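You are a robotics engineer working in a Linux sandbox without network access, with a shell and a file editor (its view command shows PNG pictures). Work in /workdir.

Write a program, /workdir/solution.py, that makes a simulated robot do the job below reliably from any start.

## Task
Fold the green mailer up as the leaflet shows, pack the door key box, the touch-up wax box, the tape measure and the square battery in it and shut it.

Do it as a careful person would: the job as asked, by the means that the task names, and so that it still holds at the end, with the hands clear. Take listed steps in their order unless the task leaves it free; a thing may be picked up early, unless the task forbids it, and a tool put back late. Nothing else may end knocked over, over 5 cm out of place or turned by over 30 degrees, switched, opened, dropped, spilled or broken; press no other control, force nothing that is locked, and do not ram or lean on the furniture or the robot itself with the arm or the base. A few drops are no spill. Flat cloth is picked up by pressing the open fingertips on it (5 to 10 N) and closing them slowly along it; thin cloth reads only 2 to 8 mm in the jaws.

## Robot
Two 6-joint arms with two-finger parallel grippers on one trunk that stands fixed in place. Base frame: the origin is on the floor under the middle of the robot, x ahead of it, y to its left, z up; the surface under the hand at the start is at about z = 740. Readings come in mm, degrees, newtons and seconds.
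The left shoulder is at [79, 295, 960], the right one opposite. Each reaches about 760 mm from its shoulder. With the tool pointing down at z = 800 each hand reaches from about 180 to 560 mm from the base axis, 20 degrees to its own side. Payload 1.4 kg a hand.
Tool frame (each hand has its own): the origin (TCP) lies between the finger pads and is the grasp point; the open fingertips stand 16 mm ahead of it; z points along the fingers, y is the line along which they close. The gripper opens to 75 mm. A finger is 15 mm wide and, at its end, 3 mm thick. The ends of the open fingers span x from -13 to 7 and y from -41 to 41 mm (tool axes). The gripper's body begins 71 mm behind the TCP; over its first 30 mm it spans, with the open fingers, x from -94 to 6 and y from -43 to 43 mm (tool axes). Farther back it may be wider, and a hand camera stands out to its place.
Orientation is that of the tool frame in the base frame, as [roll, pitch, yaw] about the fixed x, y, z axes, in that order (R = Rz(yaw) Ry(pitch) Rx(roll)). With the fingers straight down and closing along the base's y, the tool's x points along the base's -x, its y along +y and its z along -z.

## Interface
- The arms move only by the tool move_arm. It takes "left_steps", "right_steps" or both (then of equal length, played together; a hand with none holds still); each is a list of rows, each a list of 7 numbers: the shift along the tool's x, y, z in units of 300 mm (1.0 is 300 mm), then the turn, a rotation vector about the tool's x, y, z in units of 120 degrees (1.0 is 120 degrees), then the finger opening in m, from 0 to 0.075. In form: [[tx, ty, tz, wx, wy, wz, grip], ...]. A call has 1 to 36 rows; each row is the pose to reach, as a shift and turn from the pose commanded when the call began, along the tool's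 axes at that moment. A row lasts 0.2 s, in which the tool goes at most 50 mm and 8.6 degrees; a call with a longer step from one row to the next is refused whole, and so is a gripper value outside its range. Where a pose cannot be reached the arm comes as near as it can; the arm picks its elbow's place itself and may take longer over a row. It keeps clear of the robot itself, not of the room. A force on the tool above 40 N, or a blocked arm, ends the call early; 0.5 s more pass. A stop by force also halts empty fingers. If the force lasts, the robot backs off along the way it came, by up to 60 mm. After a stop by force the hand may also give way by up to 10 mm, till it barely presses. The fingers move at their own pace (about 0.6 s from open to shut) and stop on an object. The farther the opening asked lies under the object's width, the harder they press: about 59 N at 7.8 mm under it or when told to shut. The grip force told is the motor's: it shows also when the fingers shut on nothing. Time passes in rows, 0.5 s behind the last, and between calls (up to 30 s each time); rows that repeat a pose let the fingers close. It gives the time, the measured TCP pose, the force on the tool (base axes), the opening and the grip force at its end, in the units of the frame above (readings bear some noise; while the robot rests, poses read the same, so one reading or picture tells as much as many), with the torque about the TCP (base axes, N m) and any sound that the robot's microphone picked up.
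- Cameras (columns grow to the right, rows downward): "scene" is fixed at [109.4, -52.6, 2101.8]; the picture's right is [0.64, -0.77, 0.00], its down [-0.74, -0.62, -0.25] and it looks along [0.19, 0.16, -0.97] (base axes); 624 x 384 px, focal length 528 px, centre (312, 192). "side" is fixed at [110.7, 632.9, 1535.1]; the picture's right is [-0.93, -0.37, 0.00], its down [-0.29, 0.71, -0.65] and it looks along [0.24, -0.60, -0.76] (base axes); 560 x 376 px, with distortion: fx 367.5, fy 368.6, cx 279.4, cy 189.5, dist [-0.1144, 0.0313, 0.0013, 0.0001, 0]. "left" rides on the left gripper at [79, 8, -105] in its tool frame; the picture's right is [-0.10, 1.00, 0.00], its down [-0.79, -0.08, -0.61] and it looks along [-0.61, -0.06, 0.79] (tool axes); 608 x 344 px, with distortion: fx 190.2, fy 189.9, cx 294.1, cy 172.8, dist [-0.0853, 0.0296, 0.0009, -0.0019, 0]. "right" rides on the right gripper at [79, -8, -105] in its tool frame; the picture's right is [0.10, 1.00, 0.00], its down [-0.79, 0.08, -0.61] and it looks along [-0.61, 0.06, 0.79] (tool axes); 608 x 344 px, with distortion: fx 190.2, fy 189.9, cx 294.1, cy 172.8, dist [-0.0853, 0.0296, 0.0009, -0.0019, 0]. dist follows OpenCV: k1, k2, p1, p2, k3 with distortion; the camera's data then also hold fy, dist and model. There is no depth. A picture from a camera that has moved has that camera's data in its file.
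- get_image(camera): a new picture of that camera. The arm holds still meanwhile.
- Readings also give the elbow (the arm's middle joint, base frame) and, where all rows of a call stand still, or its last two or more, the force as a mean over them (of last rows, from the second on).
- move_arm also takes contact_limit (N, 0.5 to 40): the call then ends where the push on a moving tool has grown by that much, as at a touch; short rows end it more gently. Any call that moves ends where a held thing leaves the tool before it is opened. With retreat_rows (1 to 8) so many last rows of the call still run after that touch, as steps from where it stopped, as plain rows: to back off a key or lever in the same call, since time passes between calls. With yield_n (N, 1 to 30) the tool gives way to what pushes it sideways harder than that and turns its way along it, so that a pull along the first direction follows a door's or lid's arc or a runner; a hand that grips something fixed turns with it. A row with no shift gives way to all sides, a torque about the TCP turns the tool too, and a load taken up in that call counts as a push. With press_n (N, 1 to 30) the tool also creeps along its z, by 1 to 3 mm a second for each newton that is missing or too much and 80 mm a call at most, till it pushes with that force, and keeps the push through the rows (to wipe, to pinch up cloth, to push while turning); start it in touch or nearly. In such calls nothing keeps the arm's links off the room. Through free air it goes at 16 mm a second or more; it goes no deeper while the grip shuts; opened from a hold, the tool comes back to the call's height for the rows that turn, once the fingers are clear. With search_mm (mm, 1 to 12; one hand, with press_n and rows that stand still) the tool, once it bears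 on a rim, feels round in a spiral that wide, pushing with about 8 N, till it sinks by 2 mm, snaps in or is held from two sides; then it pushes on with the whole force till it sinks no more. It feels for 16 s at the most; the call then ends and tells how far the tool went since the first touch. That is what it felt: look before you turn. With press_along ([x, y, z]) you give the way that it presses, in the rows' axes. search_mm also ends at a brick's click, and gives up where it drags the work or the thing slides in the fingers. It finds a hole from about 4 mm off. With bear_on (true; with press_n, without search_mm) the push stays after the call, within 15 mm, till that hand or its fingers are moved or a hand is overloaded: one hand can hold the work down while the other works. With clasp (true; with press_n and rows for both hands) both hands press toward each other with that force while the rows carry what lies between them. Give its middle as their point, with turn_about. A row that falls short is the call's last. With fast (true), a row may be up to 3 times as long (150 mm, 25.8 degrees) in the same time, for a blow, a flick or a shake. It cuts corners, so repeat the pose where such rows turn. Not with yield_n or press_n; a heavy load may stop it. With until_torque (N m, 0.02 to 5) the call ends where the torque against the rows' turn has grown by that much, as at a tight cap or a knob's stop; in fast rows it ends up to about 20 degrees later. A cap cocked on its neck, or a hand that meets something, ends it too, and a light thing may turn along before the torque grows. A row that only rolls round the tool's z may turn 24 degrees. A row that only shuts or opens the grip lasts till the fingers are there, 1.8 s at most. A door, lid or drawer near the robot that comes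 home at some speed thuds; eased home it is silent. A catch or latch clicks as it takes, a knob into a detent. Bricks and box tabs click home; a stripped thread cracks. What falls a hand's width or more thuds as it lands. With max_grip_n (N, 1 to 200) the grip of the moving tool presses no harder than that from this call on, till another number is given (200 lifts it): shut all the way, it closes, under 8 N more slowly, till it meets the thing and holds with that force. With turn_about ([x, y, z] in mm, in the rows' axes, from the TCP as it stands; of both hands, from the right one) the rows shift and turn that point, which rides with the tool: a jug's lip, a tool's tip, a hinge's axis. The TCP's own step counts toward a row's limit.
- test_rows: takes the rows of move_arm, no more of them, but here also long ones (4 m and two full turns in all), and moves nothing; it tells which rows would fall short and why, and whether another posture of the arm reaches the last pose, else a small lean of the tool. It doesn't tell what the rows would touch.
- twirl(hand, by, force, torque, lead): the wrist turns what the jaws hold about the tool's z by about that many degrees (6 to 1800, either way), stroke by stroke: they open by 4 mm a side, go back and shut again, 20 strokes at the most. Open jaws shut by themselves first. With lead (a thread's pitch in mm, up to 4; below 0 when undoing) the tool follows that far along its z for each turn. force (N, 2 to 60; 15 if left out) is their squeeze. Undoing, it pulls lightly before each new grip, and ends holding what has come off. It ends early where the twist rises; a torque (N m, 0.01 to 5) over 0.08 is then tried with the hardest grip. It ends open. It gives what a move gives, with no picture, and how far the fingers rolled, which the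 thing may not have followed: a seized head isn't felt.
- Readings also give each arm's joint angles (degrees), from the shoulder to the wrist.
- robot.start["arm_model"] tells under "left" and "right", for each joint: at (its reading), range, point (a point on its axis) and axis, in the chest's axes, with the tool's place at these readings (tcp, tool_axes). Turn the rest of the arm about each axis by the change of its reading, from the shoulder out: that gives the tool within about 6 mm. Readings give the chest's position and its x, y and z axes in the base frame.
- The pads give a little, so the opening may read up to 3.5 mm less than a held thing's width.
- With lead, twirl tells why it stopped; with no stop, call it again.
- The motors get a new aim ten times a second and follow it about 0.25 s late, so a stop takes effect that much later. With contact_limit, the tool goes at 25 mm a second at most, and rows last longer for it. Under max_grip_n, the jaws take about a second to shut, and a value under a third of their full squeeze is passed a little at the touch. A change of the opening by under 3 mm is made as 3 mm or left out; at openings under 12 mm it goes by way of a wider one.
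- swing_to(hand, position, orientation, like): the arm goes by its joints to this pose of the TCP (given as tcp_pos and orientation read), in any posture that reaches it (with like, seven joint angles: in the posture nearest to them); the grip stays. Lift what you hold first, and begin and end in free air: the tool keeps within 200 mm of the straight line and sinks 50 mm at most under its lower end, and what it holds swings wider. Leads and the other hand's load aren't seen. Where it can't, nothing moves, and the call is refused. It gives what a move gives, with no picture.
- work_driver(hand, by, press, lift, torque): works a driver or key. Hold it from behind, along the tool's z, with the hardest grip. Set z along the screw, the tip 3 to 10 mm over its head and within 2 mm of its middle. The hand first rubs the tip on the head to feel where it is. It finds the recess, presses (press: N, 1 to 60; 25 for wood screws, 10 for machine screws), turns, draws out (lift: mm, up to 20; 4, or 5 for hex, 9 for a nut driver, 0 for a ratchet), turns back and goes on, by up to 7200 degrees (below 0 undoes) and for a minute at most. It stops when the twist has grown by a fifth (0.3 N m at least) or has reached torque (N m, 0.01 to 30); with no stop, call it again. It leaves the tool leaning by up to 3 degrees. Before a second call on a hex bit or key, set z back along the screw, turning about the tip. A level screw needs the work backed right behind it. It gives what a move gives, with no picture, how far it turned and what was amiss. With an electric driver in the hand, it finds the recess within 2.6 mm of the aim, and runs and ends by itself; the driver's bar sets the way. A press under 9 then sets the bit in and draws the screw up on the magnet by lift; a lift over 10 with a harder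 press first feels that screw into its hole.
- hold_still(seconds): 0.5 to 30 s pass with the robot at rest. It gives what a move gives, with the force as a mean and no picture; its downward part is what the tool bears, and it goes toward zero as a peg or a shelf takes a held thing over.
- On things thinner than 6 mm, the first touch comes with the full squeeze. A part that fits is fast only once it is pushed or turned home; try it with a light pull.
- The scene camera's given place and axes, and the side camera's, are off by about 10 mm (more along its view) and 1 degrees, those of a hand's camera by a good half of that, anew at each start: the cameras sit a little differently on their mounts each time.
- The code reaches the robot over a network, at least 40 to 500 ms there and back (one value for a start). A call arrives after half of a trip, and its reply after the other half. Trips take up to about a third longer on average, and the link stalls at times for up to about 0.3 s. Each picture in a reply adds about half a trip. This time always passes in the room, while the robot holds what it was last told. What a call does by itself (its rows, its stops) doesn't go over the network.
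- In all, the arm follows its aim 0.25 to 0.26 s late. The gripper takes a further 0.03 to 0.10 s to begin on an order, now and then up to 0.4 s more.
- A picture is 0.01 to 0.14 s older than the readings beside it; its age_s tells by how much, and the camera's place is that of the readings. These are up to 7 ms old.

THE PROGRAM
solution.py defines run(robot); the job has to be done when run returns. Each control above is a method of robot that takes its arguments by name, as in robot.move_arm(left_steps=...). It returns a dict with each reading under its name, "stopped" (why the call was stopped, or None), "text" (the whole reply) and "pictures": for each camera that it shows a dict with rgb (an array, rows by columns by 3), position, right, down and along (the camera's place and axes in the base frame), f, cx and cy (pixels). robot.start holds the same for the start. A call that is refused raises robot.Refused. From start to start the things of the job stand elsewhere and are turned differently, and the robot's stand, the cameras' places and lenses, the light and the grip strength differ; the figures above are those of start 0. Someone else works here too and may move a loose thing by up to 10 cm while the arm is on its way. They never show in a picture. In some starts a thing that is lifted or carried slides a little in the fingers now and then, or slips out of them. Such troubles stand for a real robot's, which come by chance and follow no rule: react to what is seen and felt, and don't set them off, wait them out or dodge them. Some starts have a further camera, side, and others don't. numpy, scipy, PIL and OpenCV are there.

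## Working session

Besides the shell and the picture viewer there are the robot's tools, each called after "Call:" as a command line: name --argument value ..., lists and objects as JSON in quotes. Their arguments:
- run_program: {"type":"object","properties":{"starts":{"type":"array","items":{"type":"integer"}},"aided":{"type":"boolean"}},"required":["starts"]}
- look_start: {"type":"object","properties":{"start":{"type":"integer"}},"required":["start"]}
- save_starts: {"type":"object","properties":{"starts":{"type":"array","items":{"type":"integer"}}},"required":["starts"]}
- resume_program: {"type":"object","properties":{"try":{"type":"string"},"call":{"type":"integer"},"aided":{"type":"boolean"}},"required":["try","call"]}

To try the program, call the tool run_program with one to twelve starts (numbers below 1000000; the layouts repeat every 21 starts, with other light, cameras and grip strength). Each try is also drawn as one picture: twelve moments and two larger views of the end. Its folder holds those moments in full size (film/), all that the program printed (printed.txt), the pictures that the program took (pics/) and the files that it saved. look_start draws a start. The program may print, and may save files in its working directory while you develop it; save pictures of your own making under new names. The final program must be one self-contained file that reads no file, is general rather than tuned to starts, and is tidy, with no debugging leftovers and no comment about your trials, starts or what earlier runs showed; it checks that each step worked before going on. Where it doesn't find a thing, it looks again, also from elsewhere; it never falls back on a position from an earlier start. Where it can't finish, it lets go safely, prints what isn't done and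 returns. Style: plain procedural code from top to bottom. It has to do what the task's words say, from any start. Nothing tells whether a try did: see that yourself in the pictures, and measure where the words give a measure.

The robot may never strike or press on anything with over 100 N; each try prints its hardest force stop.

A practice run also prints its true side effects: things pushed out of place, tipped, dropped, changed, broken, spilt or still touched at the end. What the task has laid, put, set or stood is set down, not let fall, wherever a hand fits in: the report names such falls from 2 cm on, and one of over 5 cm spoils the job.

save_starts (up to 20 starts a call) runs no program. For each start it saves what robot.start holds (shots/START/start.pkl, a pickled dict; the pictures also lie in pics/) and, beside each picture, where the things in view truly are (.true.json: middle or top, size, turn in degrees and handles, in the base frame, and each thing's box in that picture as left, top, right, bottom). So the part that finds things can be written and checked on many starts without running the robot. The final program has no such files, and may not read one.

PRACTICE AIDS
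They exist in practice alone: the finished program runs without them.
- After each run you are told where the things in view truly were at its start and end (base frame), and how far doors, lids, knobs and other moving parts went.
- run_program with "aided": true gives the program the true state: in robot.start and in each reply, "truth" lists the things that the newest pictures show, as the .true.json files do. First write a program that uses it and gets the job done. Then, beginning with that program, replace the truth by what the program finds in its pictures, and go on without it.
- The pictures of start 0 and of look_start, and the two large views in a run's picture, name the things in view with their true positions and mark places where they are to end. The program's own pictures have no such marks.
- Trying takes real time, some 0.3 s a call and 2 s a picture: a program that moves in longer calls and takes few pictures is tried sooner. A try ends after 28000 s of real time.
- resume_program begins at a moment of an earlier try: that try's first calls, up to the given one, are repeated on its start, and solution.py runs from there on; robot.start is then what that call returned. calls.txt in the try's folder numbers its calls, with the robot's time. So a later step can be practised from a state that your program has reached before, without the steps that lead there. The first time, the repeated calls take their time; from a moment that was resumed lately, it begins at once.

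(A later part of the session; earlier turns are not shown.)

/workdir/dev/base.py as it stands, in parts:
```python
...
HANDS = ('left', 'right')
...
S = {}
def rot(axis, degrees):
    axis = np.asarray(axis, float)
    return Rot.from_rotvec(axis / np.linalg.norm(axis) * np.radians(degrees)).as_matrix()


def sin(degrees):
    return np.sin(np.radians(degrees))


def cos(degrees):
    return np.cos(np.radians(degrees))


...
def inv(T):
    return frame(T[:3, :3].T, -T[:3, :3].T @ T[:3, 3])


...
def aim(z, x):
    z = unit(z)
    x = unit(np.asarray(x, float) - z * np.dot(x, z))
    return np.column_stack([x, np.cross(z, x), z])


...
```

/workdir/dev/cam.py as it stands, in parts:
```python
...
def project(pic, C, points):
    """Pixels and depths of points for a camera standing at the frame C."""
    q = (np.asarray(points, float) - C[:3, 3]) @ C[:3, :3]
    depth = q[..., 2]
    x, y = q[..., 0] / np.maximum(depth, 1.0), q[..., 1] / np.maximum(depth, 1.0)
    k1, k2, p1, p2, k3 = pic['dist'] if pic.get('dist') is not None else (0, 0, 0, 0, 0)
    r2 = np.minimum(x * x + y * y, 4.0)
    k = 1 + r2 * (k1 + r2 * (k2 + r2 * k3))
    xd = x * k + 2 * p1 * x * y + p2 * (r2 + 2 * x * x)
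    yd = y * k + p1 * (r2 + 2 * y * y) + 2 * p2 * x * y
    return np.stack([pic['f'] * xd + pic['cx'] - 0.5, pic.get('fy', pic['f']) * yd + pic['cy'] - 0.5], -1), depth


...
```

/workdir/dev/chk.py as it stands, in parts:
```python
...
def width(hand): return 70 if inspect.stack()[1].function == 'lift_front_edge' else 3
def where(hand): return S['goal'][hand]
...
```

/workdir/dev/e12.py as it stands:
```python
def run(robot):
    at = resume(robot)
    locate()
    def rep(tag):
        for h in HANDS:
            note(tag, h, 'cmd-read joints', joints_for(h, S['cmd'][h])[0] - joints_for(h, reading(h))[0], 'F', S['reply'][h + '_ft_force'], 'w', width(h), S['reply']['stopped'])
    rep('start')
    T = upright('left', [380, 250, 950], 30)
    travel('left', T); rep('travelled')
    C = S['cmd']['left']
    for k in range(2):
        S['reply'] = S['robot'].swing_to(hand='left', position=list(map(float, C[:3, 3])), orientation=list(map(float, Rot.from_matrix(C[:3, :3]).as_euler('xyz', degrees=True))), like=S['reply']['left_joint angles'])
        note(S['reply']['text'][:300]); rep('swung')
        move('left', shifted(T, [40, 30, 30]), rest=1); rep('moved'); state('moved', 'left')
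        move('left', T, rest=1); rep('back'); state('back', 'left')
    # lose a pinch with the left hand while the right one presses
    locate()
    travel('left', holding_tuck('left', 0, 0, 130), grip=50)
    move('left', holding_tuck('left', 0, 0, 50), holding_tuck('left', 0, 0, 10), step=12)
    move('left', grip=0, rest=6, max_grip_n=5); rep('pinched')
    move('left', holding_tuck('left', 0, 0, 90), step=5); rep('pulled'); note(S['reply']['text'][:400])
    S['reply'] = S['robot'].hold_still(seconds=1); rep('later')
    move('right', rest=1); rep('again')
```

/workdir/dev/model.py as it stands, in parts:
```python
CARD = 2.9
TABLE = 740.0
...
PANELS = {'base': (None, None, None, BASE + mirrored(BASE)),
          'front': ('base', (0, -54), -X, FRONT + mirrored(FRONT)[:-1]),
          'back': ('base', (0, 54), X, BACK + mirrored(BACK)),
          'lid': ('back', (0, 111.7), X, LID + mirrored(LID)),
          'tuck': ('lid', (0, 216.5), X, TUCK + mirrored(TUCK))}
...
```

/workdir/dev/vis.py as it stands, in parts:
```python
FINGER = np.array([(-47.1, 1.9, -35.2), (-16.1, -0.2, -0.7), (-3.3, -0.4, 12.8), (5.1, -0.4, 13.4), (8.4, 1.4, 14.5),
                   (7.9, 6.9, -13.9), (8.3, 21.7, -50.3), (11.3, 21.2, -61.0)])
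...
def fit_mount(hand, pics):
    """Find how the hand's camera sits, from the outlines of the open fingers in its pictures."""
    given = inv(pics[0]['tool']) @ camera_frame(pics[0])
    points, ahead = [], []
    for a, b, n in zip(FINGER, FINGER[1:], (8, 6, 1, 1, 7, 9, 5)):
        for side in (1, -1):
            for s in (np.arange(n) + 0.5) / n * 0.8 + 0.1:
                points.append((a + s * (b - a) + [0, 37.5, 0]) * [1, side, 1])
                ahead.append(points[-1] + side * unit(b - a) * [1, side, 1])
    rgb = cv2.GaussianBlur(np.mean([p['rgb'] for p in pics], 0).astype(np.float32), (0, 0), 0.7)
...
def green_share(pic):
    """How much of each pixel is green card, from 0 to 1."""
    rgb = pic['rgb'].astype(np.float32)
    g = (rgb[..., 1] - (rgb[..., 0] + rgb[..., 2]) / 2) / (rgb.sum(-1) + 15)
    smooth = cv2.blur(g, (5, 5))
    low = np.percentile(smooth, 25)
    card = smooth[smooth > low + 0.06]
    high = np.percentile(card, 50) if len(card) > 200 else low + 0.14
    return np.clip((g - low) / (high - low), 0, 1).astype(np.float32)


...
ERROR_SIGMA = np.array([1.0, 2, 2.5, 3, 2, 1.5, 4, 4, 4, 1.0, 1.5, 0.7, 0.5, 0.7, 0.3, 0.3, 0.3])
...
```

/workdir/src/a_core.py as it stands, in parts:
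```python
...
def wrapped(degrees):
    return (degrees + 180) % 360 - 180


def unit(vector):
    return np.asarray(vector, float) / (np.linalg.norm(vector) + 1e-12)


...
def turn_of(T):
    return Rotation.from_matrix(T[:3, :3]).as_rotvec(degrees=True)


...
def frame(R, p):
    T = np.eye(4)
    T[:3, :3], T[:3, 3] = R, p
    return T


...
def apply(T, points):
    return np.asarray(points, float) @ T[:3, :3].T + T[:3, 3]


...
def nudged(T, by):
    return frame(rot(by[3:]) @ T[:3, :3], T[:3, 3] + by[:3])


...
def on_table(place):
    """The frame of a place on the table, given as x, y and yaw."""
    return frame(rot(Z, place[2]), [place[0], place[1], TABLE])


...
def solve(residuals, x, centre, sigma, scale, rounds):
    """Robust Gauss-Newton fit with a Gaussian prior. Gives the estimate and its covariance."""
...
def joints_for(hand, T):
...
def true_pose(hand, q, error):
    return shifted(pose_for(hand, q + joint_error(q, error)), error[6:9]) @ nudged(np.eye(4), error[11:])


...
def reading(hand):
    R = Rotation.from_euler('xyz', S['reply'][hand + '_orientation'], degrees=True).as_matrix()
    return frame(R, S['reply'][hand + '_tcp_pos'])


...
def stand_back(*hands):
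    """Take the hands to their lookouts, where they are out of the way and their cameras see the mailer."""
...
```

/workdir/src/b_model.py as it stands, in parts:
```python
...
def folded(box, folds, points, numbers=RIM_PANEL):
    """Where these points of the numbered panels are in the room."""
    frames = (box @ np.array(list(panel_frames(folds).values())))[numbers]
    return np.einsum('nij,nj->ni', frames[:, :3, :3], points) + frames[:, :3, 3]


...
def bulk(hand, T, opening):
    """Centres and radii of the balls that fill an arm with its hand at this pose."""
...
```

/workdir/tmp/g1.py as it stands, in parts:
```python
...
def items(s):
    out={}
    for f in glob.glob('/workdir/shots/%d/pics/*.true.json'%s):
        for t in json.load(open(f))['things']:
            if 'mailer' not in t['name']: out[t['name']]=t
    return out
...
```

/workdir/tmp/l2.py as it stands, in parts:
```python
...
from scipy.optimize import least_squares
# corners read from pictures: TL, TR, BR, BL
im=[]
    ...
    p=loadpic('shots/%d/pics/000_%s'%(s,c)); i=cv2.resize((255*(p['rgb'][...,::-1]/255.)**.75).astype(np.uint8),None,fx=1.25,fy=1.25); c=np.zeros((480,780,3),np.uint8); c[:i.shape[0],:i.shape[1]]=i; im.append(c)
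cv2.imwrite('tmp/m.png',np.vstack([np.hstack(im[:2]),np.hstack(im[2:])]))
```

```bash
cd /workdir/src; cat > c_see.py <<'E'
# ---------------------------------------------------------------- pictures

def project(pic, C, points):
    """Pixels and depths of points for a camera standing at the frame C."""
    local = (np.asarray(points, float) - C[:3, 3]) @ C[:3, :3]
    depth = local[..., 2]
    x, y = local[..., 0] / np.maximum(depth, 1.0), local[..., 1] / np.maximum(depth, 1.0)
    k1, k2, p1, p2, k3 = np.zeros(5) if pic.get('dist') is None else pic['dist']
    r2 = np.minimum(x * x + y * y, 4.0)
    k = 1 + r2 * (k1 + r2 * (k2 + r2 * k3))
    x, y = x * k + 2 * p1 * x * y + p2 * (r2 + 2 * x * x), y * k + p1 * (r2 + 2 * y * y) + 2 * p2 * x * y
    pixels = np.stack([pic['f'] * x + pic['cx'], (pic.get('fy') or pic['f']) * y + pic['cy']], -1) - 0.5
    return np.clip(pixels, -5000, 5000), depth


def level_point(pic, C, pixel, height):
    """The point at this height above the table that a camera without distortion shows at the pixel."""
    ray = C[:3, :3] @ np.r_[(np.asarray(pixel) - [pic['cx'], pic['cy']]) / pic['f'], 1]
    return C[:3, 3] + ray * (TABLE + height - C[2, 3]) / ray[2]


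def sample(image, pixels):
    """The image's values at these pixels, and zero beyond its border."""
    flat = pixels.reshape(-1, 2).astype(np.float32)
    block = np.resize(flat, (len(flat) // 512 + 1, 512, 2))
    values = cv2.remap(image, block, None, cv2.INTER_LINEAR)
    return values.reshape(-1, *image.shape[2:])[:len(flat)].reshape(*pixels.shape[:-1], *image.shape[2:])


def fill(mask, pixels, value):
    cv2.fillPoly(mask, [np.round(8 * pixels).astype(np.int32)], value, shift=3)


def green_share(rgb):
    """How much of each pixel is green card, from 0 to 1."""
    red, green, blue = np.moveaxis(rgb, -1, 0)
    hue = np.minimum(green - (red + blue) / 2, 1.3 * (green - red) + 0.04 * green) / (red + green + blue + 15)
    smooth = cv2.blur(hue, (5, 5))
    low = np.percentile(smooth, 25)
    card = smooth[smooth > low + 0.06]
    high = np.median(card) if len(card) > 200 else low + 0.14
    return np.clip((hue - low) / (high - low), 0, 1).astype(np.float32)


def photo(camera):
    reply = S['robot'].get_image(camera=camera)
    S['reply'] = {**S['reply'], **reply}
    pic = dict(reply['pictures'][camera], name=camera, arms=[bulk(hand, where(hand), width(hand)) for hand in HANDS if hand != camera])
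    pic['rgb'] = np.asarray(pic['rgb'], np.float32)
    pic['green'] = green_share(pic['rgb'])
    pic['given'] = frame(aim(pic['along'], pic['right']), pic['position'])
    if camera in HANDS:
        pic.update(tool=reading(camera), joints=joints_for(camera, reading(camera)), width=width(camera))
    return pic


def posed(pic):
    """The picture with its camera's frame as it is now known, and a mask of what the robot does not hide in it."""
    name, clear = pic['name'], np.ones(pic['green'].shape, np.float32)
    if name in HANDS:
        C = true_pose(name, pic['joints'], S['error'][name]) @ S['mount'][name]
        finger = np.vstack([FINGER, [(11, 22, -68), (-40, 22, -68), (-80, 0, -50)]]) + pic['width'] / 2 * Y
        body = [(12, -45, -60), (12, 45, -60), (5, 52, -90), (-20, 52, -140), (-20, -52, -140), (5, -52, -90)]
        for shape in (finger, finger * [1, -1, 1], body):
            fill(clear, project(pic, S['mount'][name], shape)[0], 0)
    else:
        C = S.get('scene', pic['given'])
    for centres, radii in pic['arms']:
        for pixel, depth, radius in zip(*project(pic, C, centres), radii):
            if depth > 60:
                cv2.circle(clear, (int(pixel[0]), int(pixel[1])), int(pic['f'] * radius / depth), 0, -1)
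    clear = cv2.erode(clear, np.ones((7, 7)), borderValue=0)
    return dict(pic, camera=C, clear=clear, evidence=(2 * pic['green'] - 1) * clear)


def normals_in_picture(pixels, ahead):
    along = ahead - pixels
    return np.stack([along[:, 1], -along[:, 0]], 1) / (np.linalg.norm(along, axis=1)[:, None] + 1e-9)


def best_step(score, offsets, reach):
    """The offset and the height of each row's peak, with a slight liking for the middle."""
    k = np.clip(np.argmax(score * (1 - 0.3 * (offsets / reach) ** 2), 1), 1, len(offsets) - 2)
    before, peak, after = (score[np.arange(len(k)), k + step] for step in (-1, 0, 1))
    return offsets[k] + 0.5 * np.clip(0.5 * (before - after) / np.minimum(before - 2 * peak + after, -1e-6), -1, 1), peak


# ---------------------------------------------------------------- seeing the mailer

def silhouette(pic, C, place, folds):
    pixels = project(pic, C, folded(on_table(place), folds, RIM_POINT + CARD / 2 * Z))[0]
    mask = np.zeros(pic['green'].shape, np.float32)
    for number in range(len(PANELS)):
        fill(mask, pixels[RIM_PANEL == number], 1)
    return mask


def agreement(pics, place, folds):
    """The area in mm2 that these pictures show green where the mailer would be, less the area that they do not."""
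    return sum(np.vdot(pic['evidence'], silhouette(pic, pic['camera'], place, folds))
               * (np.linalg.norm(pic['camera'][:3, 3] - on_table(place)[:3, 3]) / pic['f']) ** 2 for pic in pics)


def best_shift(pic, mask, reach):
    """How well at best the mask covers the picture's green when shifted by up to reach pixels, and by what shift."""
    left, top, wide, high = cv2.boundingRect(mask.astype(np.uint8))
    if not wide:
        return 0.0, np.zeros(2)
    field = np.pad(pic['evidence'], reach)[top:top + high + 2 * reach, left:left + wide + 2 * reach]
    _, score, _, corner = cv2.minMaxLoc(cv2.matchTemplate(field, mask[top:top + high, left:left + wide], cv2.TM_CCORR))
    return score, np.array(corner) - reach


def rough_place(scene, place, turns, reach):
    """The mailer's place from the scene picture, sought within reach of this place and at these turns from it."""
    C, found = scene['camera'], []
    middle = project(scene, C, on_table(place)[:3, 3])[0]
    for turn in turns:
        mask = silhouette(scene, C, place + turn * Z, S['folds'])
        score, shift = best_shift(scene, mask, int(reach * scene['f'] / (C[2, 3] - TABLE)))
        found.append((score, *level_point(scene, C, middle + 0.5 + shift, 0)[:2], wrapped(place[2] + turn)))
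    return np.array(max(found)[1:])


def find_edges(pic, C, place, folds, reach):
    """The rim points that stand against the background: panels, points, the edges' pixels and normals, and how many were sought."""
    box = on_table(place)
    rim = folded(box, folds, RIM_POINT)
    outward, face = (((folded(box, folds, RIM_POINT + d) - rim) * (C[:3, 3] - rim)).sum(1) > 0 for d in (RIM_NORMAL, Z))
    points = RIM_POINT + CARD * Z * (outward != face)[:, None]
    (pixels, depth), (ahead, _), (inside, _) = (project(pic, C, folded(box, folds, p)) for p in (
        points, points + np.cross(RIM_NORMAL, Z), RIM_POINT - 2 * RIM_NORMAL + CARD / 2 * Z))
    normals = normals_in_picture(pixels, ahead)
    normals *= np.sign(((pixels - inside) * normals).sum(1))[:, None]
    mask = silhouette(pic, C, place, folds)
    inner, near, far = (sample(mask, pixels + d * normals) > 0.5 for d in (-2, 2.5, reach + 3))
    sought = inner & ~near & ~far & (depth > 20) & (sample(pic['clear'], pixels) > 0.99)
    offsets = np.arange(-reach - 3, reach + 3.01, 0.5)
    run = np.cumsum(sample(pic['green'], pixels[:, None] + offsets[:, None] * normals[:, None]), 1)
    shift, strength = best_step((2 * run[:, 6:-6] - run[:, :-12] - run[:, 12:]) / 6, offsets[6:-6] + 0.25, reach)
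    found = pixels + shift[:, None] * normals
    seen = sought & (strength > 0.35) & (sample(pic['clear'], found) > 0.99)
    return RIM_PANEL[seen], points[seen], found[seen], normals[seen], sought.sum()


def fit_outline(pics, place, free, place_sigma, camera_sigmas, reaches):
    """Fit the mailer's place, the free folds and the cameras to the edges in these pictures.

    Gives the place, the folds, the cameras' frames, the last camera's covariance, and how many edge points fit and were sought.
    """
    def unpack(x):
        cameras = [nudged(pic['camera'], by) for pic, by in zip(pics, x[3 + len(free):].reshape(-1, 6))]
        return x[:3], {**S['folds'], **dict(zip(free, x[3:]))}, cameras

    def misses(x):
        place, folds, cameras = unpack(x)
        return np.concatenate([((project(pic, C, folded(on_table(place), folds, points, numbers))[0] - found) * normals).sum(1)
                               for pic, C, (numbers, points, found, normals, _) in zip(pics, cameras, edges)])

    x = centre = np.r_[place, [S['folds'][name] for name in free], np.zeros(6 * len(pics))]
    sigma = np.r_[[place_sigma] * 3, [2.5] * len(free), np.repeat(camera_sigmas, 3)]
    for reach in reaches:
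        place, folds, cameras = unpack(x)
        edges = [find_edges(pic, C, place, folds, reach) for pic, C in zip(pics, cameras)]
        x, cover = solve(misses, x, centre, sigma, max(0.7, reach / 4), 2)
    return *unpack(x), cover[-6:, -6:], np.sum(np.abs(misses(x)) < 1.2), sum(edge[-1] for edge in edges)


def fold_range(name):
    return range(-30 if 'ear' in name else -10, 131, 5)


def survey(*changed):
    """Look at the mailer with the scene camera and the free hands' cameras; update its place and the changed folds."""
    free_hands = [hand for hand in HANDS if hand != S['holder']]
    stand_back(*free_hands)
    pics = [posed(photo(camera)) for camera in ('scene', *free_hands)]
    S['pictures'], expected = pics, dict(S['folds'])
    for turns, reach in ((range(-24, 25, 4), 130), (range(-180, 180, 5), 300), None):
        pass


# ---------------------------------------------------------------- calibration

def fit_mount(hand, pics):
    """Find how the hand's camera sits, from the outlines of the open fingers in its pictures."""
    pic, given = pics[0], inv(pics[0]['tool']) @ pics[0]['given']
    points, ahead = [], []
    for a, b, count in zip(FINGER, FINGER[1:], (8, 6, 1, 1, 7, 9, 5)):
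        for side in (1, -1):
            for share in (np.arange(count) + 0.5) / count * 0.8 + 0.1:
                points.append((a + share * (b - a) + 37.5 * Y) * [1, side, 1])
                ahead.append(points[-1] + side * unit(b - a) * [1, side, 1])
    rgb = cv2.GaussianBlur(np.mean([p['rgb'] for p in pics], 0), (0, 0), 0.7)
    light = rgb[..., 1] + 1.5 * np.maximum(0, rgb[..., 1] - (rgb[..., 0] + rgb[..., 2]) / 2)

    def outline(x):
        pixels = project(pic, nudged(given, x), points)[0]
        return pixels, normals_in_picture(pixels, project(pic, nudged(given, x), ahead)[0])

    def contrast(x):
        pixels, normals = outline(x)
        outside, inside = sample(light, pixels + 3 * normals), sample(light, pixels - 3 * normals)
        return np.minimum((outside - inside) / (outside + inside + 10), 0.25).mean()

    x = max((np.array([a, b, c, 0, 0, 0.0]) for a in range(-15, 16, 3) for b in range(-9, 10, 3) for c in range(-18, 19, 3)), key=contrast)
    for reach in (5, 3, 2, 2):
        pixels, normals = outline(x)
        offsets = np.arange(-reach - 1, reach + 1.01, 0.5)
        profile = sample(light, pixels[:, None] + offsets[:, None] * normals[:, None])
        found = pixels + best_step(profile[:, 4:] - profile[:, :-4], offsets[2:-2], 10 * reach)[0][:, None] * normals
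        x, _ = solve(lambda x: ((outline(x)[0] - found) * normals).sum(1), x, 0, [10] * 3 + [0.6] * 3, max(0.4, reach / 5), 4)
    S['mount'][hand] = nudged(given, x)


def sight_blank(pic):
    """Where the hand's camera stood in the flat blank's frame, and the weight of that sighting; None if the outline does not fit."""
    pic = posed(pic)
    across_px, down_px = best_shift(pic, silhouette(pic, pic['camera'], S['place'], {}), 30)[1]
    pic['camera'] = pic['camera'] @ frame(rot([down_px, -across_px, 0], np.degrees(0.8 / pic['f'])), np.zeros(3))
    _, _, (C,), cover, hits, sought = fit_outline([pic], S['place'], [], 0.001, [30, 8], (16, 10, 6, 4, 3, 3))
    if hits < max(50, 0.5 * sought):
        return None
    lever = np.eye(6)
    lever[:3, 3:] = np.radians(np.cross(np.eye(3), C[:3, 3] - (C @ inv(S['mount'][pic['name']]))[:3, 3])).T
    noise = 4 * cover + lever @ np.diag([0.8] * 3 + [0.2] * 3) ** 2 @ lever.T
    return pic, inv(on_table(S['place'])) @ C, np.linalg.inv(np.linalg.cholesky(noise))


def fit_arms(sightings):
    """Fit the errors of both arms and the blank's place to the sightings."""
    def unpack(x):
        return dict(zip(HANDS, x[3:].reshape(2, -1)))

    def residuals(x):
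        misses = []
        for pic, C, weight in sightings:
            hand, seen = pic['name'], on_table(x[:3]) @ C
            reckoned = true_pose(hand, pic['joints'], unpack(x)[hand]) @ S['mount'][hand]
            turn = rot(Z, -x[2])
            misses.append(weight @ np.r_[reckoned[:3, 3] - seen[:3, 3], turn_of(reckoned @ inv(seen))])
        return np.concatenate(misses)

    x = np.r_[S['place'], S['error']['left'], S['error']['right']]
    x, _ = solve(residuals, x, np.r_[S['place'], 0 * x[3:]], np.r_[[100] * 3, ERROR_SIGMA, ERROR_SIGMA], 1.5, 4)
    S['place'], S['error'] = x[:3], unpack(x)
    return residuals(x)


E
sed -i '/            turn = rot(Z, -x\[2\])/d' c_see.py
cat > /workdir/tmp/t2.py <<'E'
import pickle,time,sys,json
for f in 'a_core b_model c_see'.split(): exec(open('/workdir/src/%s.py'%f).read())
np.set_printoptions(precision=1,suppress=True,linewidth=200)
class R:
    def get_image(s,camera): return s.r
S['robot']=R()
def take(reply,cam,pic):
    S['reply']=reply; S['robot'].r={'pictures':{cam:pic}}; return photo(cam)
for st in (13,2,5,16):
    L=pickle.load(open('/workdir/runs/006_start%d/log.pkl'%st,'rb'))
    t=[t for t in L[0]['truth'] if t['name']=='green mailer'][0]; true=np.r_[t['centre'][:2],t['yaw']]
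    S.update(error={h:np.zeros(17) for h in HANDS},mount={},folds=dict.fromkeys(FOLDS,0.)); S.pop('scene',0)
    t0=time.time()
    sc=posed(take(L[0]['reply'],'scene',L[0]['pic']))
    p=rough_place(sc,np.array([400.,0,0]),range(-180,180,5),300); p2=rough_place(sc,p,range(-6,7,2),30)
    print(st,true,p-true,p2-true,'%.1fs'%(time.time()-t0)); S['place']=p2+[15,-15,2]
    sg=[]
    for h in HANDS:
        pics=[take(l['reply'],h,l['pic']) for l in L if l['cam']==h][::2]
        fit_mount(h,pics)
        for i,pic in enumerate(pics):
            s=sight_blank(pic)
            if s: sg.append(s)
            else: print('miss',h,i)
            if i in (0,6) and sg: r=fit_arms(sg)
    print('   place',S['place']-true,'res',np.abs(r).max(),r.std(),'%.1fs'%(time.time()-t0),S['error']['left'][:11],S['error']['right'][:11])
E
python3 /workdir/tmp/t2.py
```

```text
13 [422.  -1. -81.] [12.7 -8.3  1. ] [12.7 -8.3  1. ] 0.5s
   place [ 3.1 -0.1 -0.4] res 3.031272903230652 0.8219910216848421 4.1s [ 0.5 -0.2  0.6 -1.6  2.1  0.7 -1.4 -2.1 -0.7 -0.3 -0.3] [-0.5  0.2  0.3 -0.4  0.6  0.2  1.4  2.1  0.2  0.3 -0.1]
2 [460.  10. -78.] [-10.  -15.4  -2. ] [-10.3 -17.7   0. ] 0.2s
miss left 7
miss left 8
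   place [ 6.7 -2.8 -0. ] res 3.5868045984137407 1.0102239256350845 5.0s [ 0.5 -0.2  0.2 -2.6  0.6 -0.3 -0.7 -0.7 -1.4 -0.2  0.1] [ 0.  -0.3  0.5 -1.7  1.2  0.7  0.7  0.7 -0.8  0.3  0.3]
5 [ 459.    2. -113.] [ 15.5 -19.8  -2. ] [ 13.2 -22.9   0. ] 0.3s
miss left 4
   place [ 7.6 -3.6 -0.4] res 4.7871724410940875 1.1354513711897865 5.3s [-0.3 -0.2  0.3 -1.9 -1.5  1.   1.5 -0.3 -0.9 -0.2 -0.5] [ 0.7 -0.4  0.3 -2.6  2.4 -3.  -1.5  0.3 -0.6  0.1 -0.4]
16 [402.  67. -73.] [ 5.7 21.6 -2. ] [ 6.4 19.6  0. ] 0.4s
   place [-6.2 -9.8 -1.3] res 3.441537361061181 1.056779414320115 4.1s [ 0.5  0.1 -0.1  0.3 -1.   5.9 -1.8 -0.7 -1.7 -0.  -0.3] [-0.7 -0.3  2.1  1.2  2.1 -1.2  1.8  0.7  0.6  0.7 -0.4]
```

```bash
cd /workdir/src; cat > c_things.py <<'E'
# ---------------------------------------------------------------- seeing the things

THICK = 17.0
SIZE = {'door key box': (65, 40), 'touch-up wax box': (70, 28), 'tape measure': (44, 44), 'square battery': (48, 26)}
HUE = {'touch-up wax box': (1, 0.1), 'tape measure': (0.2, 1), 'square battery': (-0.6, -0.8)}  # red over green, green over blue


def table_points(height):
    """Points 5 mm apart all over the table's reachable part."""
    return np.stack(np.meshgrid(np.arange(160, 721, 5), np.arange(-560, 561, 5), TABLE + height), -1)[:, :, 0]


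def likeness(pic, name):
    """How much each pixel looks like this thing, from 0 to 1: the key box is white, the others go by their hue."""
    light = np.log(cv2.GaussianBlur(pic['rgb'], (0, 0), 0.6) + 12)
    pixels = project(pic, pic['camera'], table_points(0)[25:-25, 20:-25])[0]
    bare = (sample(pic['clear'], pixels) > 0.9) & (sample(pic['green'], pixels) < 0.3)
    light -= np.median(sample(light, pixels)[bare], 0) if bare.any() else np.median(light, (0, 1))
    hue = light[..., :2] - light[..., 1:]
    if name in HUE:
        a, b = unit(HUE[name])
        share = (hue @ [a, b] - np.abs(hue @ [-b, a])) / 0.6
    else:
        share = 0.5 + 0.6 * light.min(-1) - 0.6 * np.maximum(0, np.linalg.norm(hue, axis=-1) - 0.15)
    return np.clip(share, 0, 1 if name in HUE else 2).astype(np.float32)


def stand_out(pic, like, name, places, floor):
    """How clearly the thing's outline shows at each of these places, with the most weight on its faintest side."""
    sides = []
    for quarter in range(4):
        half, span = np.roll(SIZE[name], quarter) / 2
        out = np.stack([cos(places[:, 2] + 90 * quarter), sin(places[:, 2] + 90 * quarter), 0 * places[:, 2]], 1)
        middle = places * [1, 1, 0] + (TABLE + floor) * Z + half * out
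        edge = middle[:, None] + np.linspace(-0.85, 0.85, 7)[:, None] * span * np.cross(Z, out)[:, None]
        comb = edge[:, :, None] + np.array([-4, -2.5, -1, 1, 2.5, 4])[:, None] * out[:, None, None]
        steps = []
        for height in (THICK, 0):
            pixels = project(pic, pic['camera'], comb + height * Z)[0]
            steps.append((sample(like, pixels) @ [1, 1, 1, -1, -1, -1] * sample(pic['clear'], pixels).min(2)).mean(1) / 3)
        facing = ((pic['camera'][:3, 3] - middle) * out).sum(1) > 0
        sides.append(np.where(facing, np.maximum(*steps), steps[0]))
    return np.mean(sides, 0) / 2 + np.min(sides, 0) / 2


def spot_thing(pic, name, near=None, floor=0.0):
    """The thing's likeliest place in this picture, anywhere or within 60 mm of a place, and how clearly it shows there."""
    like, points = likeness(pic, name), table_points(floor + THICK)
    pixels = project(pic, pic['camera'], points)[0]
    above = sample(like, pixels)
    blobs = (cv2.GaussianBlur(above, (0, 0), 3) - cv2.GaussianBlur(above, (0, 0), 8)) * sample(pic['clear'], pixels)
    if near is not None:
        blobs[np.linalg.norm(points[..., :2] - near[:2], axis=-1) > 60] = 0
    peaks = (blobs == cv2.dilate(blobs, np.ones((5, 5)))) & (blobs > 0.01)
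    best = 0.0, None
    for start in points[peaks][np.argsort(-blobs[peaks])[:8]]:
        place = start * [1, 1, 0]
        for shift, turn, count in ((10, 90, 7), (3, 9, 3), (1, 3, 3)):
            places = place + np.stack(np.meshgrid(*[np.linspace(-shift, shift, 7)] * 2, np.linspace(-turn, turn, 2 * count + 1)), -1).reshape(-1, 3)
            scores = stand_out(pic, like, name, places, floor)
            place = places[np.argmax(scores)]
        if scores.max() > best[0]:
            best = scores.max(), place
    return best


E
cat > /workdir/tmp/t3.py <<'E'
import pickle,time,sys,json
for f in 'a_core b_model c_see c_things'.split(): exec(open('/workdir/src/%s.py'%f).read())
np.set_printoptions(precision=1,suppress=True,linewidth=200)
class R:
    def get_image(s,camera): return s.r
S['robot']=R()
def take(reply,cam,pic):
    S['reply']=reply; S['robot'].r={'pictures':{cam:pic}}; return photo(cam)
res={}
t0=time.time()
for st in range(int(sys.argv[1]),int(sys.argv[2])):
    r=pickle.load(open('/workdir/shots/%d/start.pkl'%st,'rb')); T={}
    for cam in ('scene','left','right'):
        for t in json.load(open('/workdir/shots/%d/pics/000_%s.true.json'%(st,cam)))['things']: T[t['name']]=t
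    S.update(error={h:np.zeros(17) for h in HANDS},mount={})
    for cam in ('scene','left','right'):
        pic=take(r,cam,r['pictures'][cam])
        if cam in HANDS: S['mount'][cam]=inv(pic['tool'])@pic['given']
        pic=posed(pic)
        for n in SIZE:
            sc,p=spot_thing(pic,n)
            if p is None or n not in T: continue
            c=T[n]['centre']; d=np.hypot(*(p[:2]-c[:2])); m=90 if n[:4]=='tape' else 180; dy=(p[2]-T[n]['yaw']+m/2)%m-m/2
            vis=sample(pic['clear'],project(pic,pic['camera'],np.array(c)+rot(Z,T[n]['yaw'])@np.zeros(3)+np.array([(a,b,0) for a in (-30,0,30) for b in (-30,0,30)]))[0]).mean()
            res.setdefault((n,cam=='scene'),[]).append((st,cam,sc,d,dy,vis,p))
for k,v in sorted(res.items()):
    good=[x for x in v if x[3]<45]; bad=[x for x in v if x[3]>=45]
    print(k,'found',len(good),'clear scores',' '.join('%.2f'%s for s in sorted(x[2] for x in good if x[5]>.95)[:8]),'| yaw err',np.sort(np.abs([x[4] for x in good if x[5]>.95]))[-5:])
    print('     false',' '.join('%d%s:%.2f(%d,%d)'%(x[0],x[1][0],x[2],*x[6][:2]) for x in sorted(bad,key=lambda x:-x[2])[:5]),'| missed clear',[(x[0],x[1][0]) for x in bad if x[5]>.95])
print(time.time()-t0)
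E
python3 /workdir/tmp/t3.py 0 40
```

```text
('door key box', False) found 16 clear scores 0.16 0.16 0.17 0.19 0.21 0.21 0.22 0.23 | yaw err [2.1 2.1 2.1 3.1 3.1]
     false 30l:0.17(254,504) 17l:0.17(258,144) 7l:0.17(334,478) 17r:0.15(253,152) 36l:0.14(302,492) | missed clear [(0, 'r'), (1, 'l'), (1, 'r'), (2, 'l'), (2, 'r'), (5, 'l'), (8, 'l'), (9, 'l'), (9, 'r'), (10, 'l'), (12, 'r'), (13, 'r'), (14, 'l'), (15, 'l'), (15, 'r'), (16, 'r'), (17, 'l'), (18, 'l'), (18, 'r'), (20, 'r'), (21, 'r'), (22, 'l'), (23, 'l'), (24, 'r'), (25, 'r'), (26, 'l'), (26, 'r'), (28, 'r'), (29, 'l'), (30, 'l'), (30, 'r'), (31, 'l'), (33, 'r'), (35, 'l'), (36, 'l'), (36, 'r'), (37, 'r'), (38, 'l'), (39, 'r')]
('door key box', True) found 5 clear scores 0.24 0.27 0.28 | yaw err [0.1 0.6 0.7]
     false 24s:0.15(173,-15) 18s:0.15(391,265) 35s:0.14(612,150) 9s:0.14(563,-477) 31s:0.13(261,63) | missed clear [(9, 's'), (12, 's'), (17, 's'), (24, 's'), (25, 's'), (26, 's'), (28, 's'), (29, 's'), (30, 's'), (34, 's'), (35, 's'), (37, 's'), (38, 's')]
('square battery', False) found 61 clear scores 0.15 0.17 0.17 0.19 0.20 0.21 0.21 0.21 | yaw err [14.6 15.4 29.7 31.6 87.6]
     false 35l:0.44(266,-301) 9l:0.32(357,-206) 26l:0.31(339,-207) 29l:0.25(318,-313) 16l:0.19(503,-156) | missed clear [(9, 'l'), (16, 'l'), (29, 'l'), (35, 'l'), (37, 'l')]
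('square battery', True) found 31 clear scores 0.19 0.21 0.22 0.23 0.23 0.23 0.23 0.24 | yaw err [2.  2.3 3.  3.3 3.7]
     false 13s:0.02(617,538) 30s:0.02(211,-235) 23s:0.02(171,30) 10s:0.02(162,-181) 17s:0.02(219,-277) | missed clear []
('tape measure', False) found 62 clear scores 0.15 0.15 0.18 0.22 0.22 0.22 0.23 0.23 | yaw err [18.7 20.3 21.7 22.7 41.3]
     false 23l:0.30(583,-143) 21l:0.29(412,-188) 26l:0.28(490,-188) 2l:0.28(582,-154) 0l:0.26(420,-181) | missed clear [(0, 'l'), (21, 'l'), (26, 'l')]
('tape measure', True) found 33 clear scores 0.22 0.39 0.39 0.45 0.45 0.46 0.46 0.47 | yaw err [ 3.7  4.1  4.6  5.9 12.7]
     false 17s:0.16(306,-279) 30s:0.10(523,-433) 9s:0.07(240,42) 38s:0.06(200,132) 33s:0.06(216,-34) | missed clear []
('touch-up wax box', False) found 43 clear scores 0.11 0.13 0.14 0.17 0.17 0.18 0.18 0.18 | yaw err [ 6.9  7.   8.   9.1 44.6]
     false 31r:0.40(310,299) 37r:0.30(368,412) 39r:0.27(526,390) 0r:0.25(245,431) 9r:0.23(574,319) | missed clear [(0, 'r'), (9, 'r'), (14, 'r'), (16, 'r'), (18, 'r'), (21, 'r'), (28, 'r'), (31, 'r'), (37, 'r'), (39, 'r')]
('touch-up wax box', True) found 29 clear scores 0.23 0.31 0.41 0.43 0.43 0.47 0.54 0.58 | yaw err [0.4 0.4 0.9 2.4 2.6]
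     false 25s:0.15(435,511) 1s:0.14(206,442) 12s:0.13(346,525) 22s:0.12(245,455) 30s:0.11(616,268) | missed clear [(15, 's'), (30, 's')]
158.18740510940552
```

```bash
cd /workdir; cat > tmp/t4.py <<'E'
src=open('/workdir/tmp/t3.py').read().split('res={}')[0]; exec(src)
tiles=[]
for a in sys.argv[2:]:
    st=int(a[:-1]); cam={'s':'scene','l':'left','r':'right'}[a[-1]]; n=[k for k in SIZE if k.startswith(sys.argv[1])][0]
    r=pickle.load(open('/workdir/shots/%d/start.pkl'%st,'rb')); T={}
    for c in ('scene','left','right'):
        for t in json.load(open('/workdir/shots/%d/pics/000_%s.true.json'%(st,c)))['things']: T[t['name']]=t
    S.update(error={h:np.zeros(17) for h in HANDS},mount={})
    pic=take(r,cam,r['pictures'][cam])
    if cam in HANDS: S['mount'][cam]=inv(pic['tool'])@pic['given']
    pic=posed(pic); like=likeness(pic,n); c=T[n]['centre']
    g=np.stack(np.meshgrid(np.arange(-90,90)+c[0],np.arange(-90,90)+c[1],757.),-1)[:,:,0]; px=project(pic,pic['camera'],g)[0]
    sc,p=spot_thing(pic,n,np.array(c))
    im=np.vstack([(255*(sample(pic['rgb'],px)[...,::-1]/255)**.7*(0.6+0.4*sample(pic['clear'],px))[...,None]),np.repeat(sample(like,px)[...,None],3,2)*200]).clip(0,255).astype(np.uint8).copy()
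    if p is not None: cv2.polylines(im,[np.round(apply(on_table(p),np.array([(1,1,0),(1,-1,0),(-1,-1,0),(-1,1,0)])*np.r_[SIZE[n],0]/2)[:,:2]-c[:2]+90+[0,180]).astype(np.int32)],True,(0,0,255))
    cv2.putText(im,'%s %.2f'%(a,sc),(2,14),0,.5,(0,255,255)); tiles.append(im)
tiles+=[0*tiles[0]]*(-len(tiles)%8)
cv2.imwrite('tmp/m.png',np.vstack([np.hstack(tiles[i:i+8]) for i in range(0,len(tiles),8)]))
E
python3 tmp/t4.py door 9s 12s 17s 24s 25s 26s 28s 29s 30s 34s 35s 37s 38s 2l 5l 8l
```

```text
(no output)
```

View /workdir/tmp/m.png

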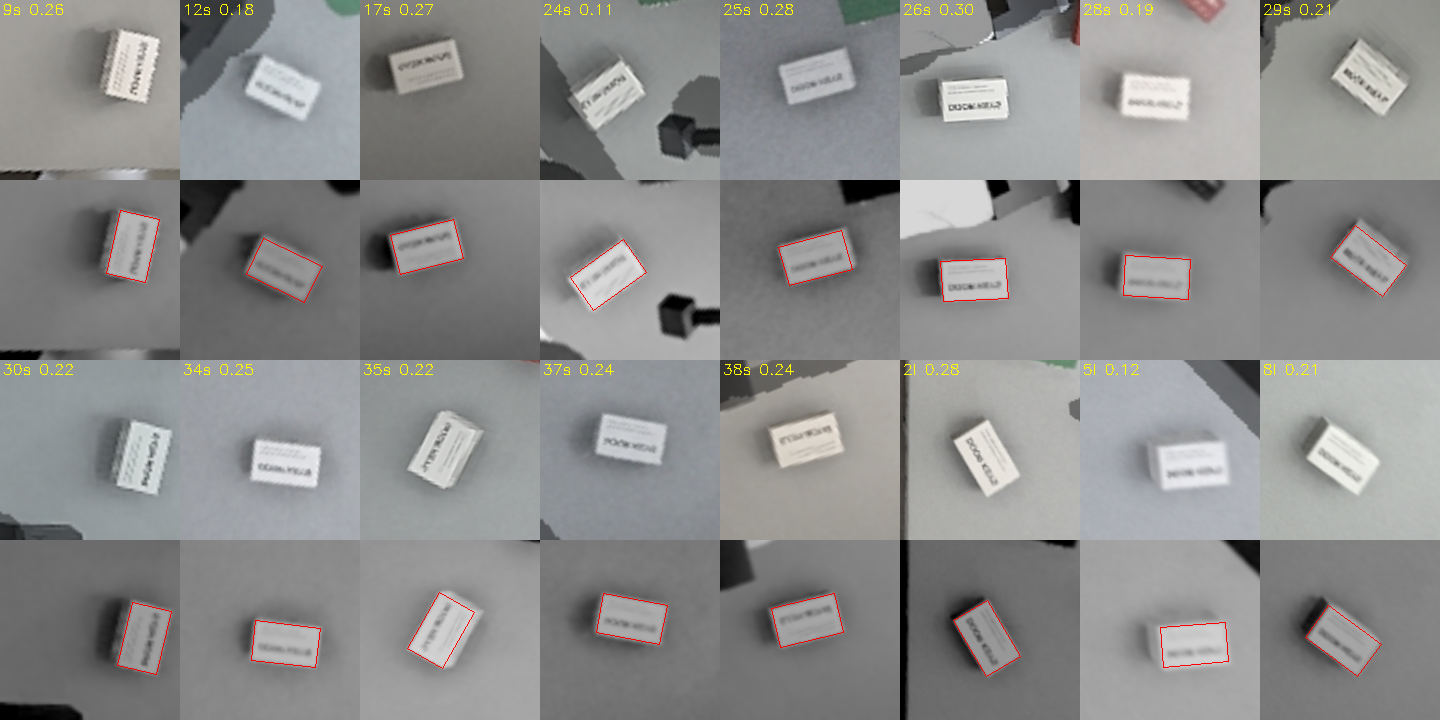

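```bash
cd /workdir; python3 - <<'E'
p='src/c_things.py'; s=open(p).read()
s=s.replace("""    above = sample(like, pixels)
    blobs = (cv2.GaussianBlur(above, (0, 0), 3) - cv2.GaussianBlur(above, (0, 0), 8)) * sample(pic['clear'], pixels)
""","""    above = cv2.GaussianBlur(sample(like * pic['clear'], pixels), (0, 0), 1.6)
    around = np.sort([np.roll(above, (round(11 * cos(a)), round(11 * sin(a))), (0, 1)) for a in range(0, 360, 30)], 0)
    blobs = above - around[-2]
""").replace("    return np.mean(sides, 0) / 2 + np.min(sides, 0) / 2","    return np.prod(np.maximum(sides, 0.002), 0) ** 0.25").replace("at each of these places, with the most weight on its faintest side","on all four sides at each of these places").replace("[:8]]","[:5]]")
open(p,'w').write(s)
E
sed -i "s/if x\[3\]<45\]; bad=\[x for x in v if x\[3\]>=45\]/if x[3]<60]; bad=[x for x in v if x[3]>=60]/; s/for n in SIZE:/for n in [k for k in SIZE if cam=='scene' or (cam=='left')==(k[1] in 'o')]:/" tmp/t3.py; python3 tmp/t3.py 0 40
```

```text
('door key box', False) found 21 clear scores 0.12 0.15 0.16 0.18 0.24 0.24 0.26 0.26 | yaw err [ 2.1  2.7  3.1  4.1 10.4]
     false 13l:0.15(310,143) 5l:0.15(308,-81) 31l:0.15(251,95) 10l:0.14(261,89) 34l:0.14(307,138) | missed clear [(1, 'l'), (5, 'l'), (8, 'l'), (10, 'l'), (14, 'l'), (23, 'l'), (29, 'l'), (31, 'l')]
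('door key box', True) found 10 clear scores 0.20 0.20 0.25 0.27 0.27 0.27 0.30 | yaw err [0.1 0.3 0.4 0.7 1. ]
     false 8s:0.17(267,137) 6s:0.15(229,-31) 9s:0.14(300,176) 36s:0.14(283,-91) 17s:0.14(239,123) | missed clear [(8, 's'), (9, 's'), (17, 's'), (24, 's'), (25, 's'), (26, 's'), (30, 's'), (35, 's'), (37, 's')]
('square battery', False) found 35 clear scores 0.21 0.22 0.23 0.23 0.26 0.26 0.27 0.28 | yaw err [4.7 6.4 7.  8.  8.1]
     false 39r:0.02(715,559) 16r:0.02(156,216) 14r:0.01(684,-144) 18r:0.01(215,-50) | missed clear []
('square battery', True) found 30 clear scores 0.21 0.22 0.24 0.24 0.25 0.26 0.26 0.26 | yaw err [1.4 1.9 2.3 3.  3.3]
     false 4s:0.03(151,-44) 13s:0.03(616,540) 30s:0.02(211,-235) 23s:0.02(171,30) 17s:0.02(221,-280) | missed clear []
('tape measure', False) found 32 clear scores 0.09 0.10 0.11 0.14 0.32 0.38 0.38 0.39 | yaw err [10.1 18.1 19.1 29.  40.4]
     false 10r:0.10(218,-378) 7r:0.09(250,-110) 28r:0.07(268,-387) 5r:0.07(244,77) 15r:0.07(261,-99) | missed clear []
('tape measure', True) found 32 clear scores 0.23 0.28 0.40 0.42 0.45 0.47 0.48 0.48 | yaw err [ 3.7  3.9  4.1  4.1 13.1]
     false 9s:0.08(240,53) 30s:0.08(520,-435) 33s:0.07(216,-35) 38s:0.07(200,132) 12s:0.06(360,446) | missed clear []
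('touch-up wax box', False) found 25 clear scores 0.08 0.11 0.12 0.20 0.23 0.39 0.48 0.57 | yaw err [ 4.7  7.   7.  12.4 23.7]
     false 18l:0.20(336,572) 27l:0.17(261,535) 2l:0.14(328,532) 32l:0.12(262,537) 23l:0.12(380,553) | missed clear [(27, 'l')]
('touch-up wax box', True) found 25 clear scores 0.05 0.26 0.35 0.44 0.45 0.45 0.50 0.56 | yaw err [0.9 1.4 1.4 1.6 4.6]
     false 1s:0.14(202,553) 15s:0.13(591,551) 12s:0.13(354,527) 29s:0.12(412,528) 22s:0.12(245,456) | missed clear [(15, 's')]
83.29592752456665
```

```bash
cd /workdir; python3 - <<'E'
p='src/c_things.py'; s=open(p).read()
s=s.replace("""        share = 0.5 + 0.6 * light.min(-1) - 0.6 * np.maximum(0, np.linalg.norm(hue, axis=-1) - 0.15)
    return np.clip(share, 0, 1 if name in HUE else 2).astype(np.float32)
""","""        white, size = light.min(-1), int(180 * pic['f'] / (pic['camera'][2, 3] - TABLE))
        grey = pic['clear'] * (np.linalg.norm(hue, axis=-1) < 0.25)
        table = grey * (white > -0.6)
        share = grey * (white - cv2.blur(white * table, (size, size)) / (cv2.blur(table, (size, size)) + 1e-3)) / 0.35
    return np.clip(share, 0, 1).astype(np.float32)
""").replace("np.arange(-560, 561, 5)","np.arange(-520, 521, 5)").replace("[25:-25, 20:-25]","[20:-20, 20:-25]")
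open(p,'w').write(s)
E
python3 tmp/t3.py 0 40 | head -4;  python3 tmp/t4.py door 9s 12s 17s 24s 25s 26s 28s 29s 30s 34s 35s 37s 14l 10l 5l 8l
```

```text
('door key box', False) found 34 clear scores 0.25 0.45 0.49 0.60 0.60 0.67 0.69 0.71 | yaw err [ 3.1  3.1  4.1  4.6 22.3]
     false 28l:0.26(295,139) 13l:0.13(240,189) 37l:0.12(601,-10) 7l:0.11(659,184) 20l:0.08(727,-327) | missed clear []
('door key box', True) found 22 clear scores 0.26 0.67 0.68 0.74 0.75 0.79 0.79 0.80 | yaw err [1.  1.1 1.1 2.1 4.6]
     false 19s:0.31(692,-123) 14s:0.25(701,-90) 33s:0.17(288,-479) 21s:0.15(469,513) 27s:0.15(697,-92) | missed clear []
```

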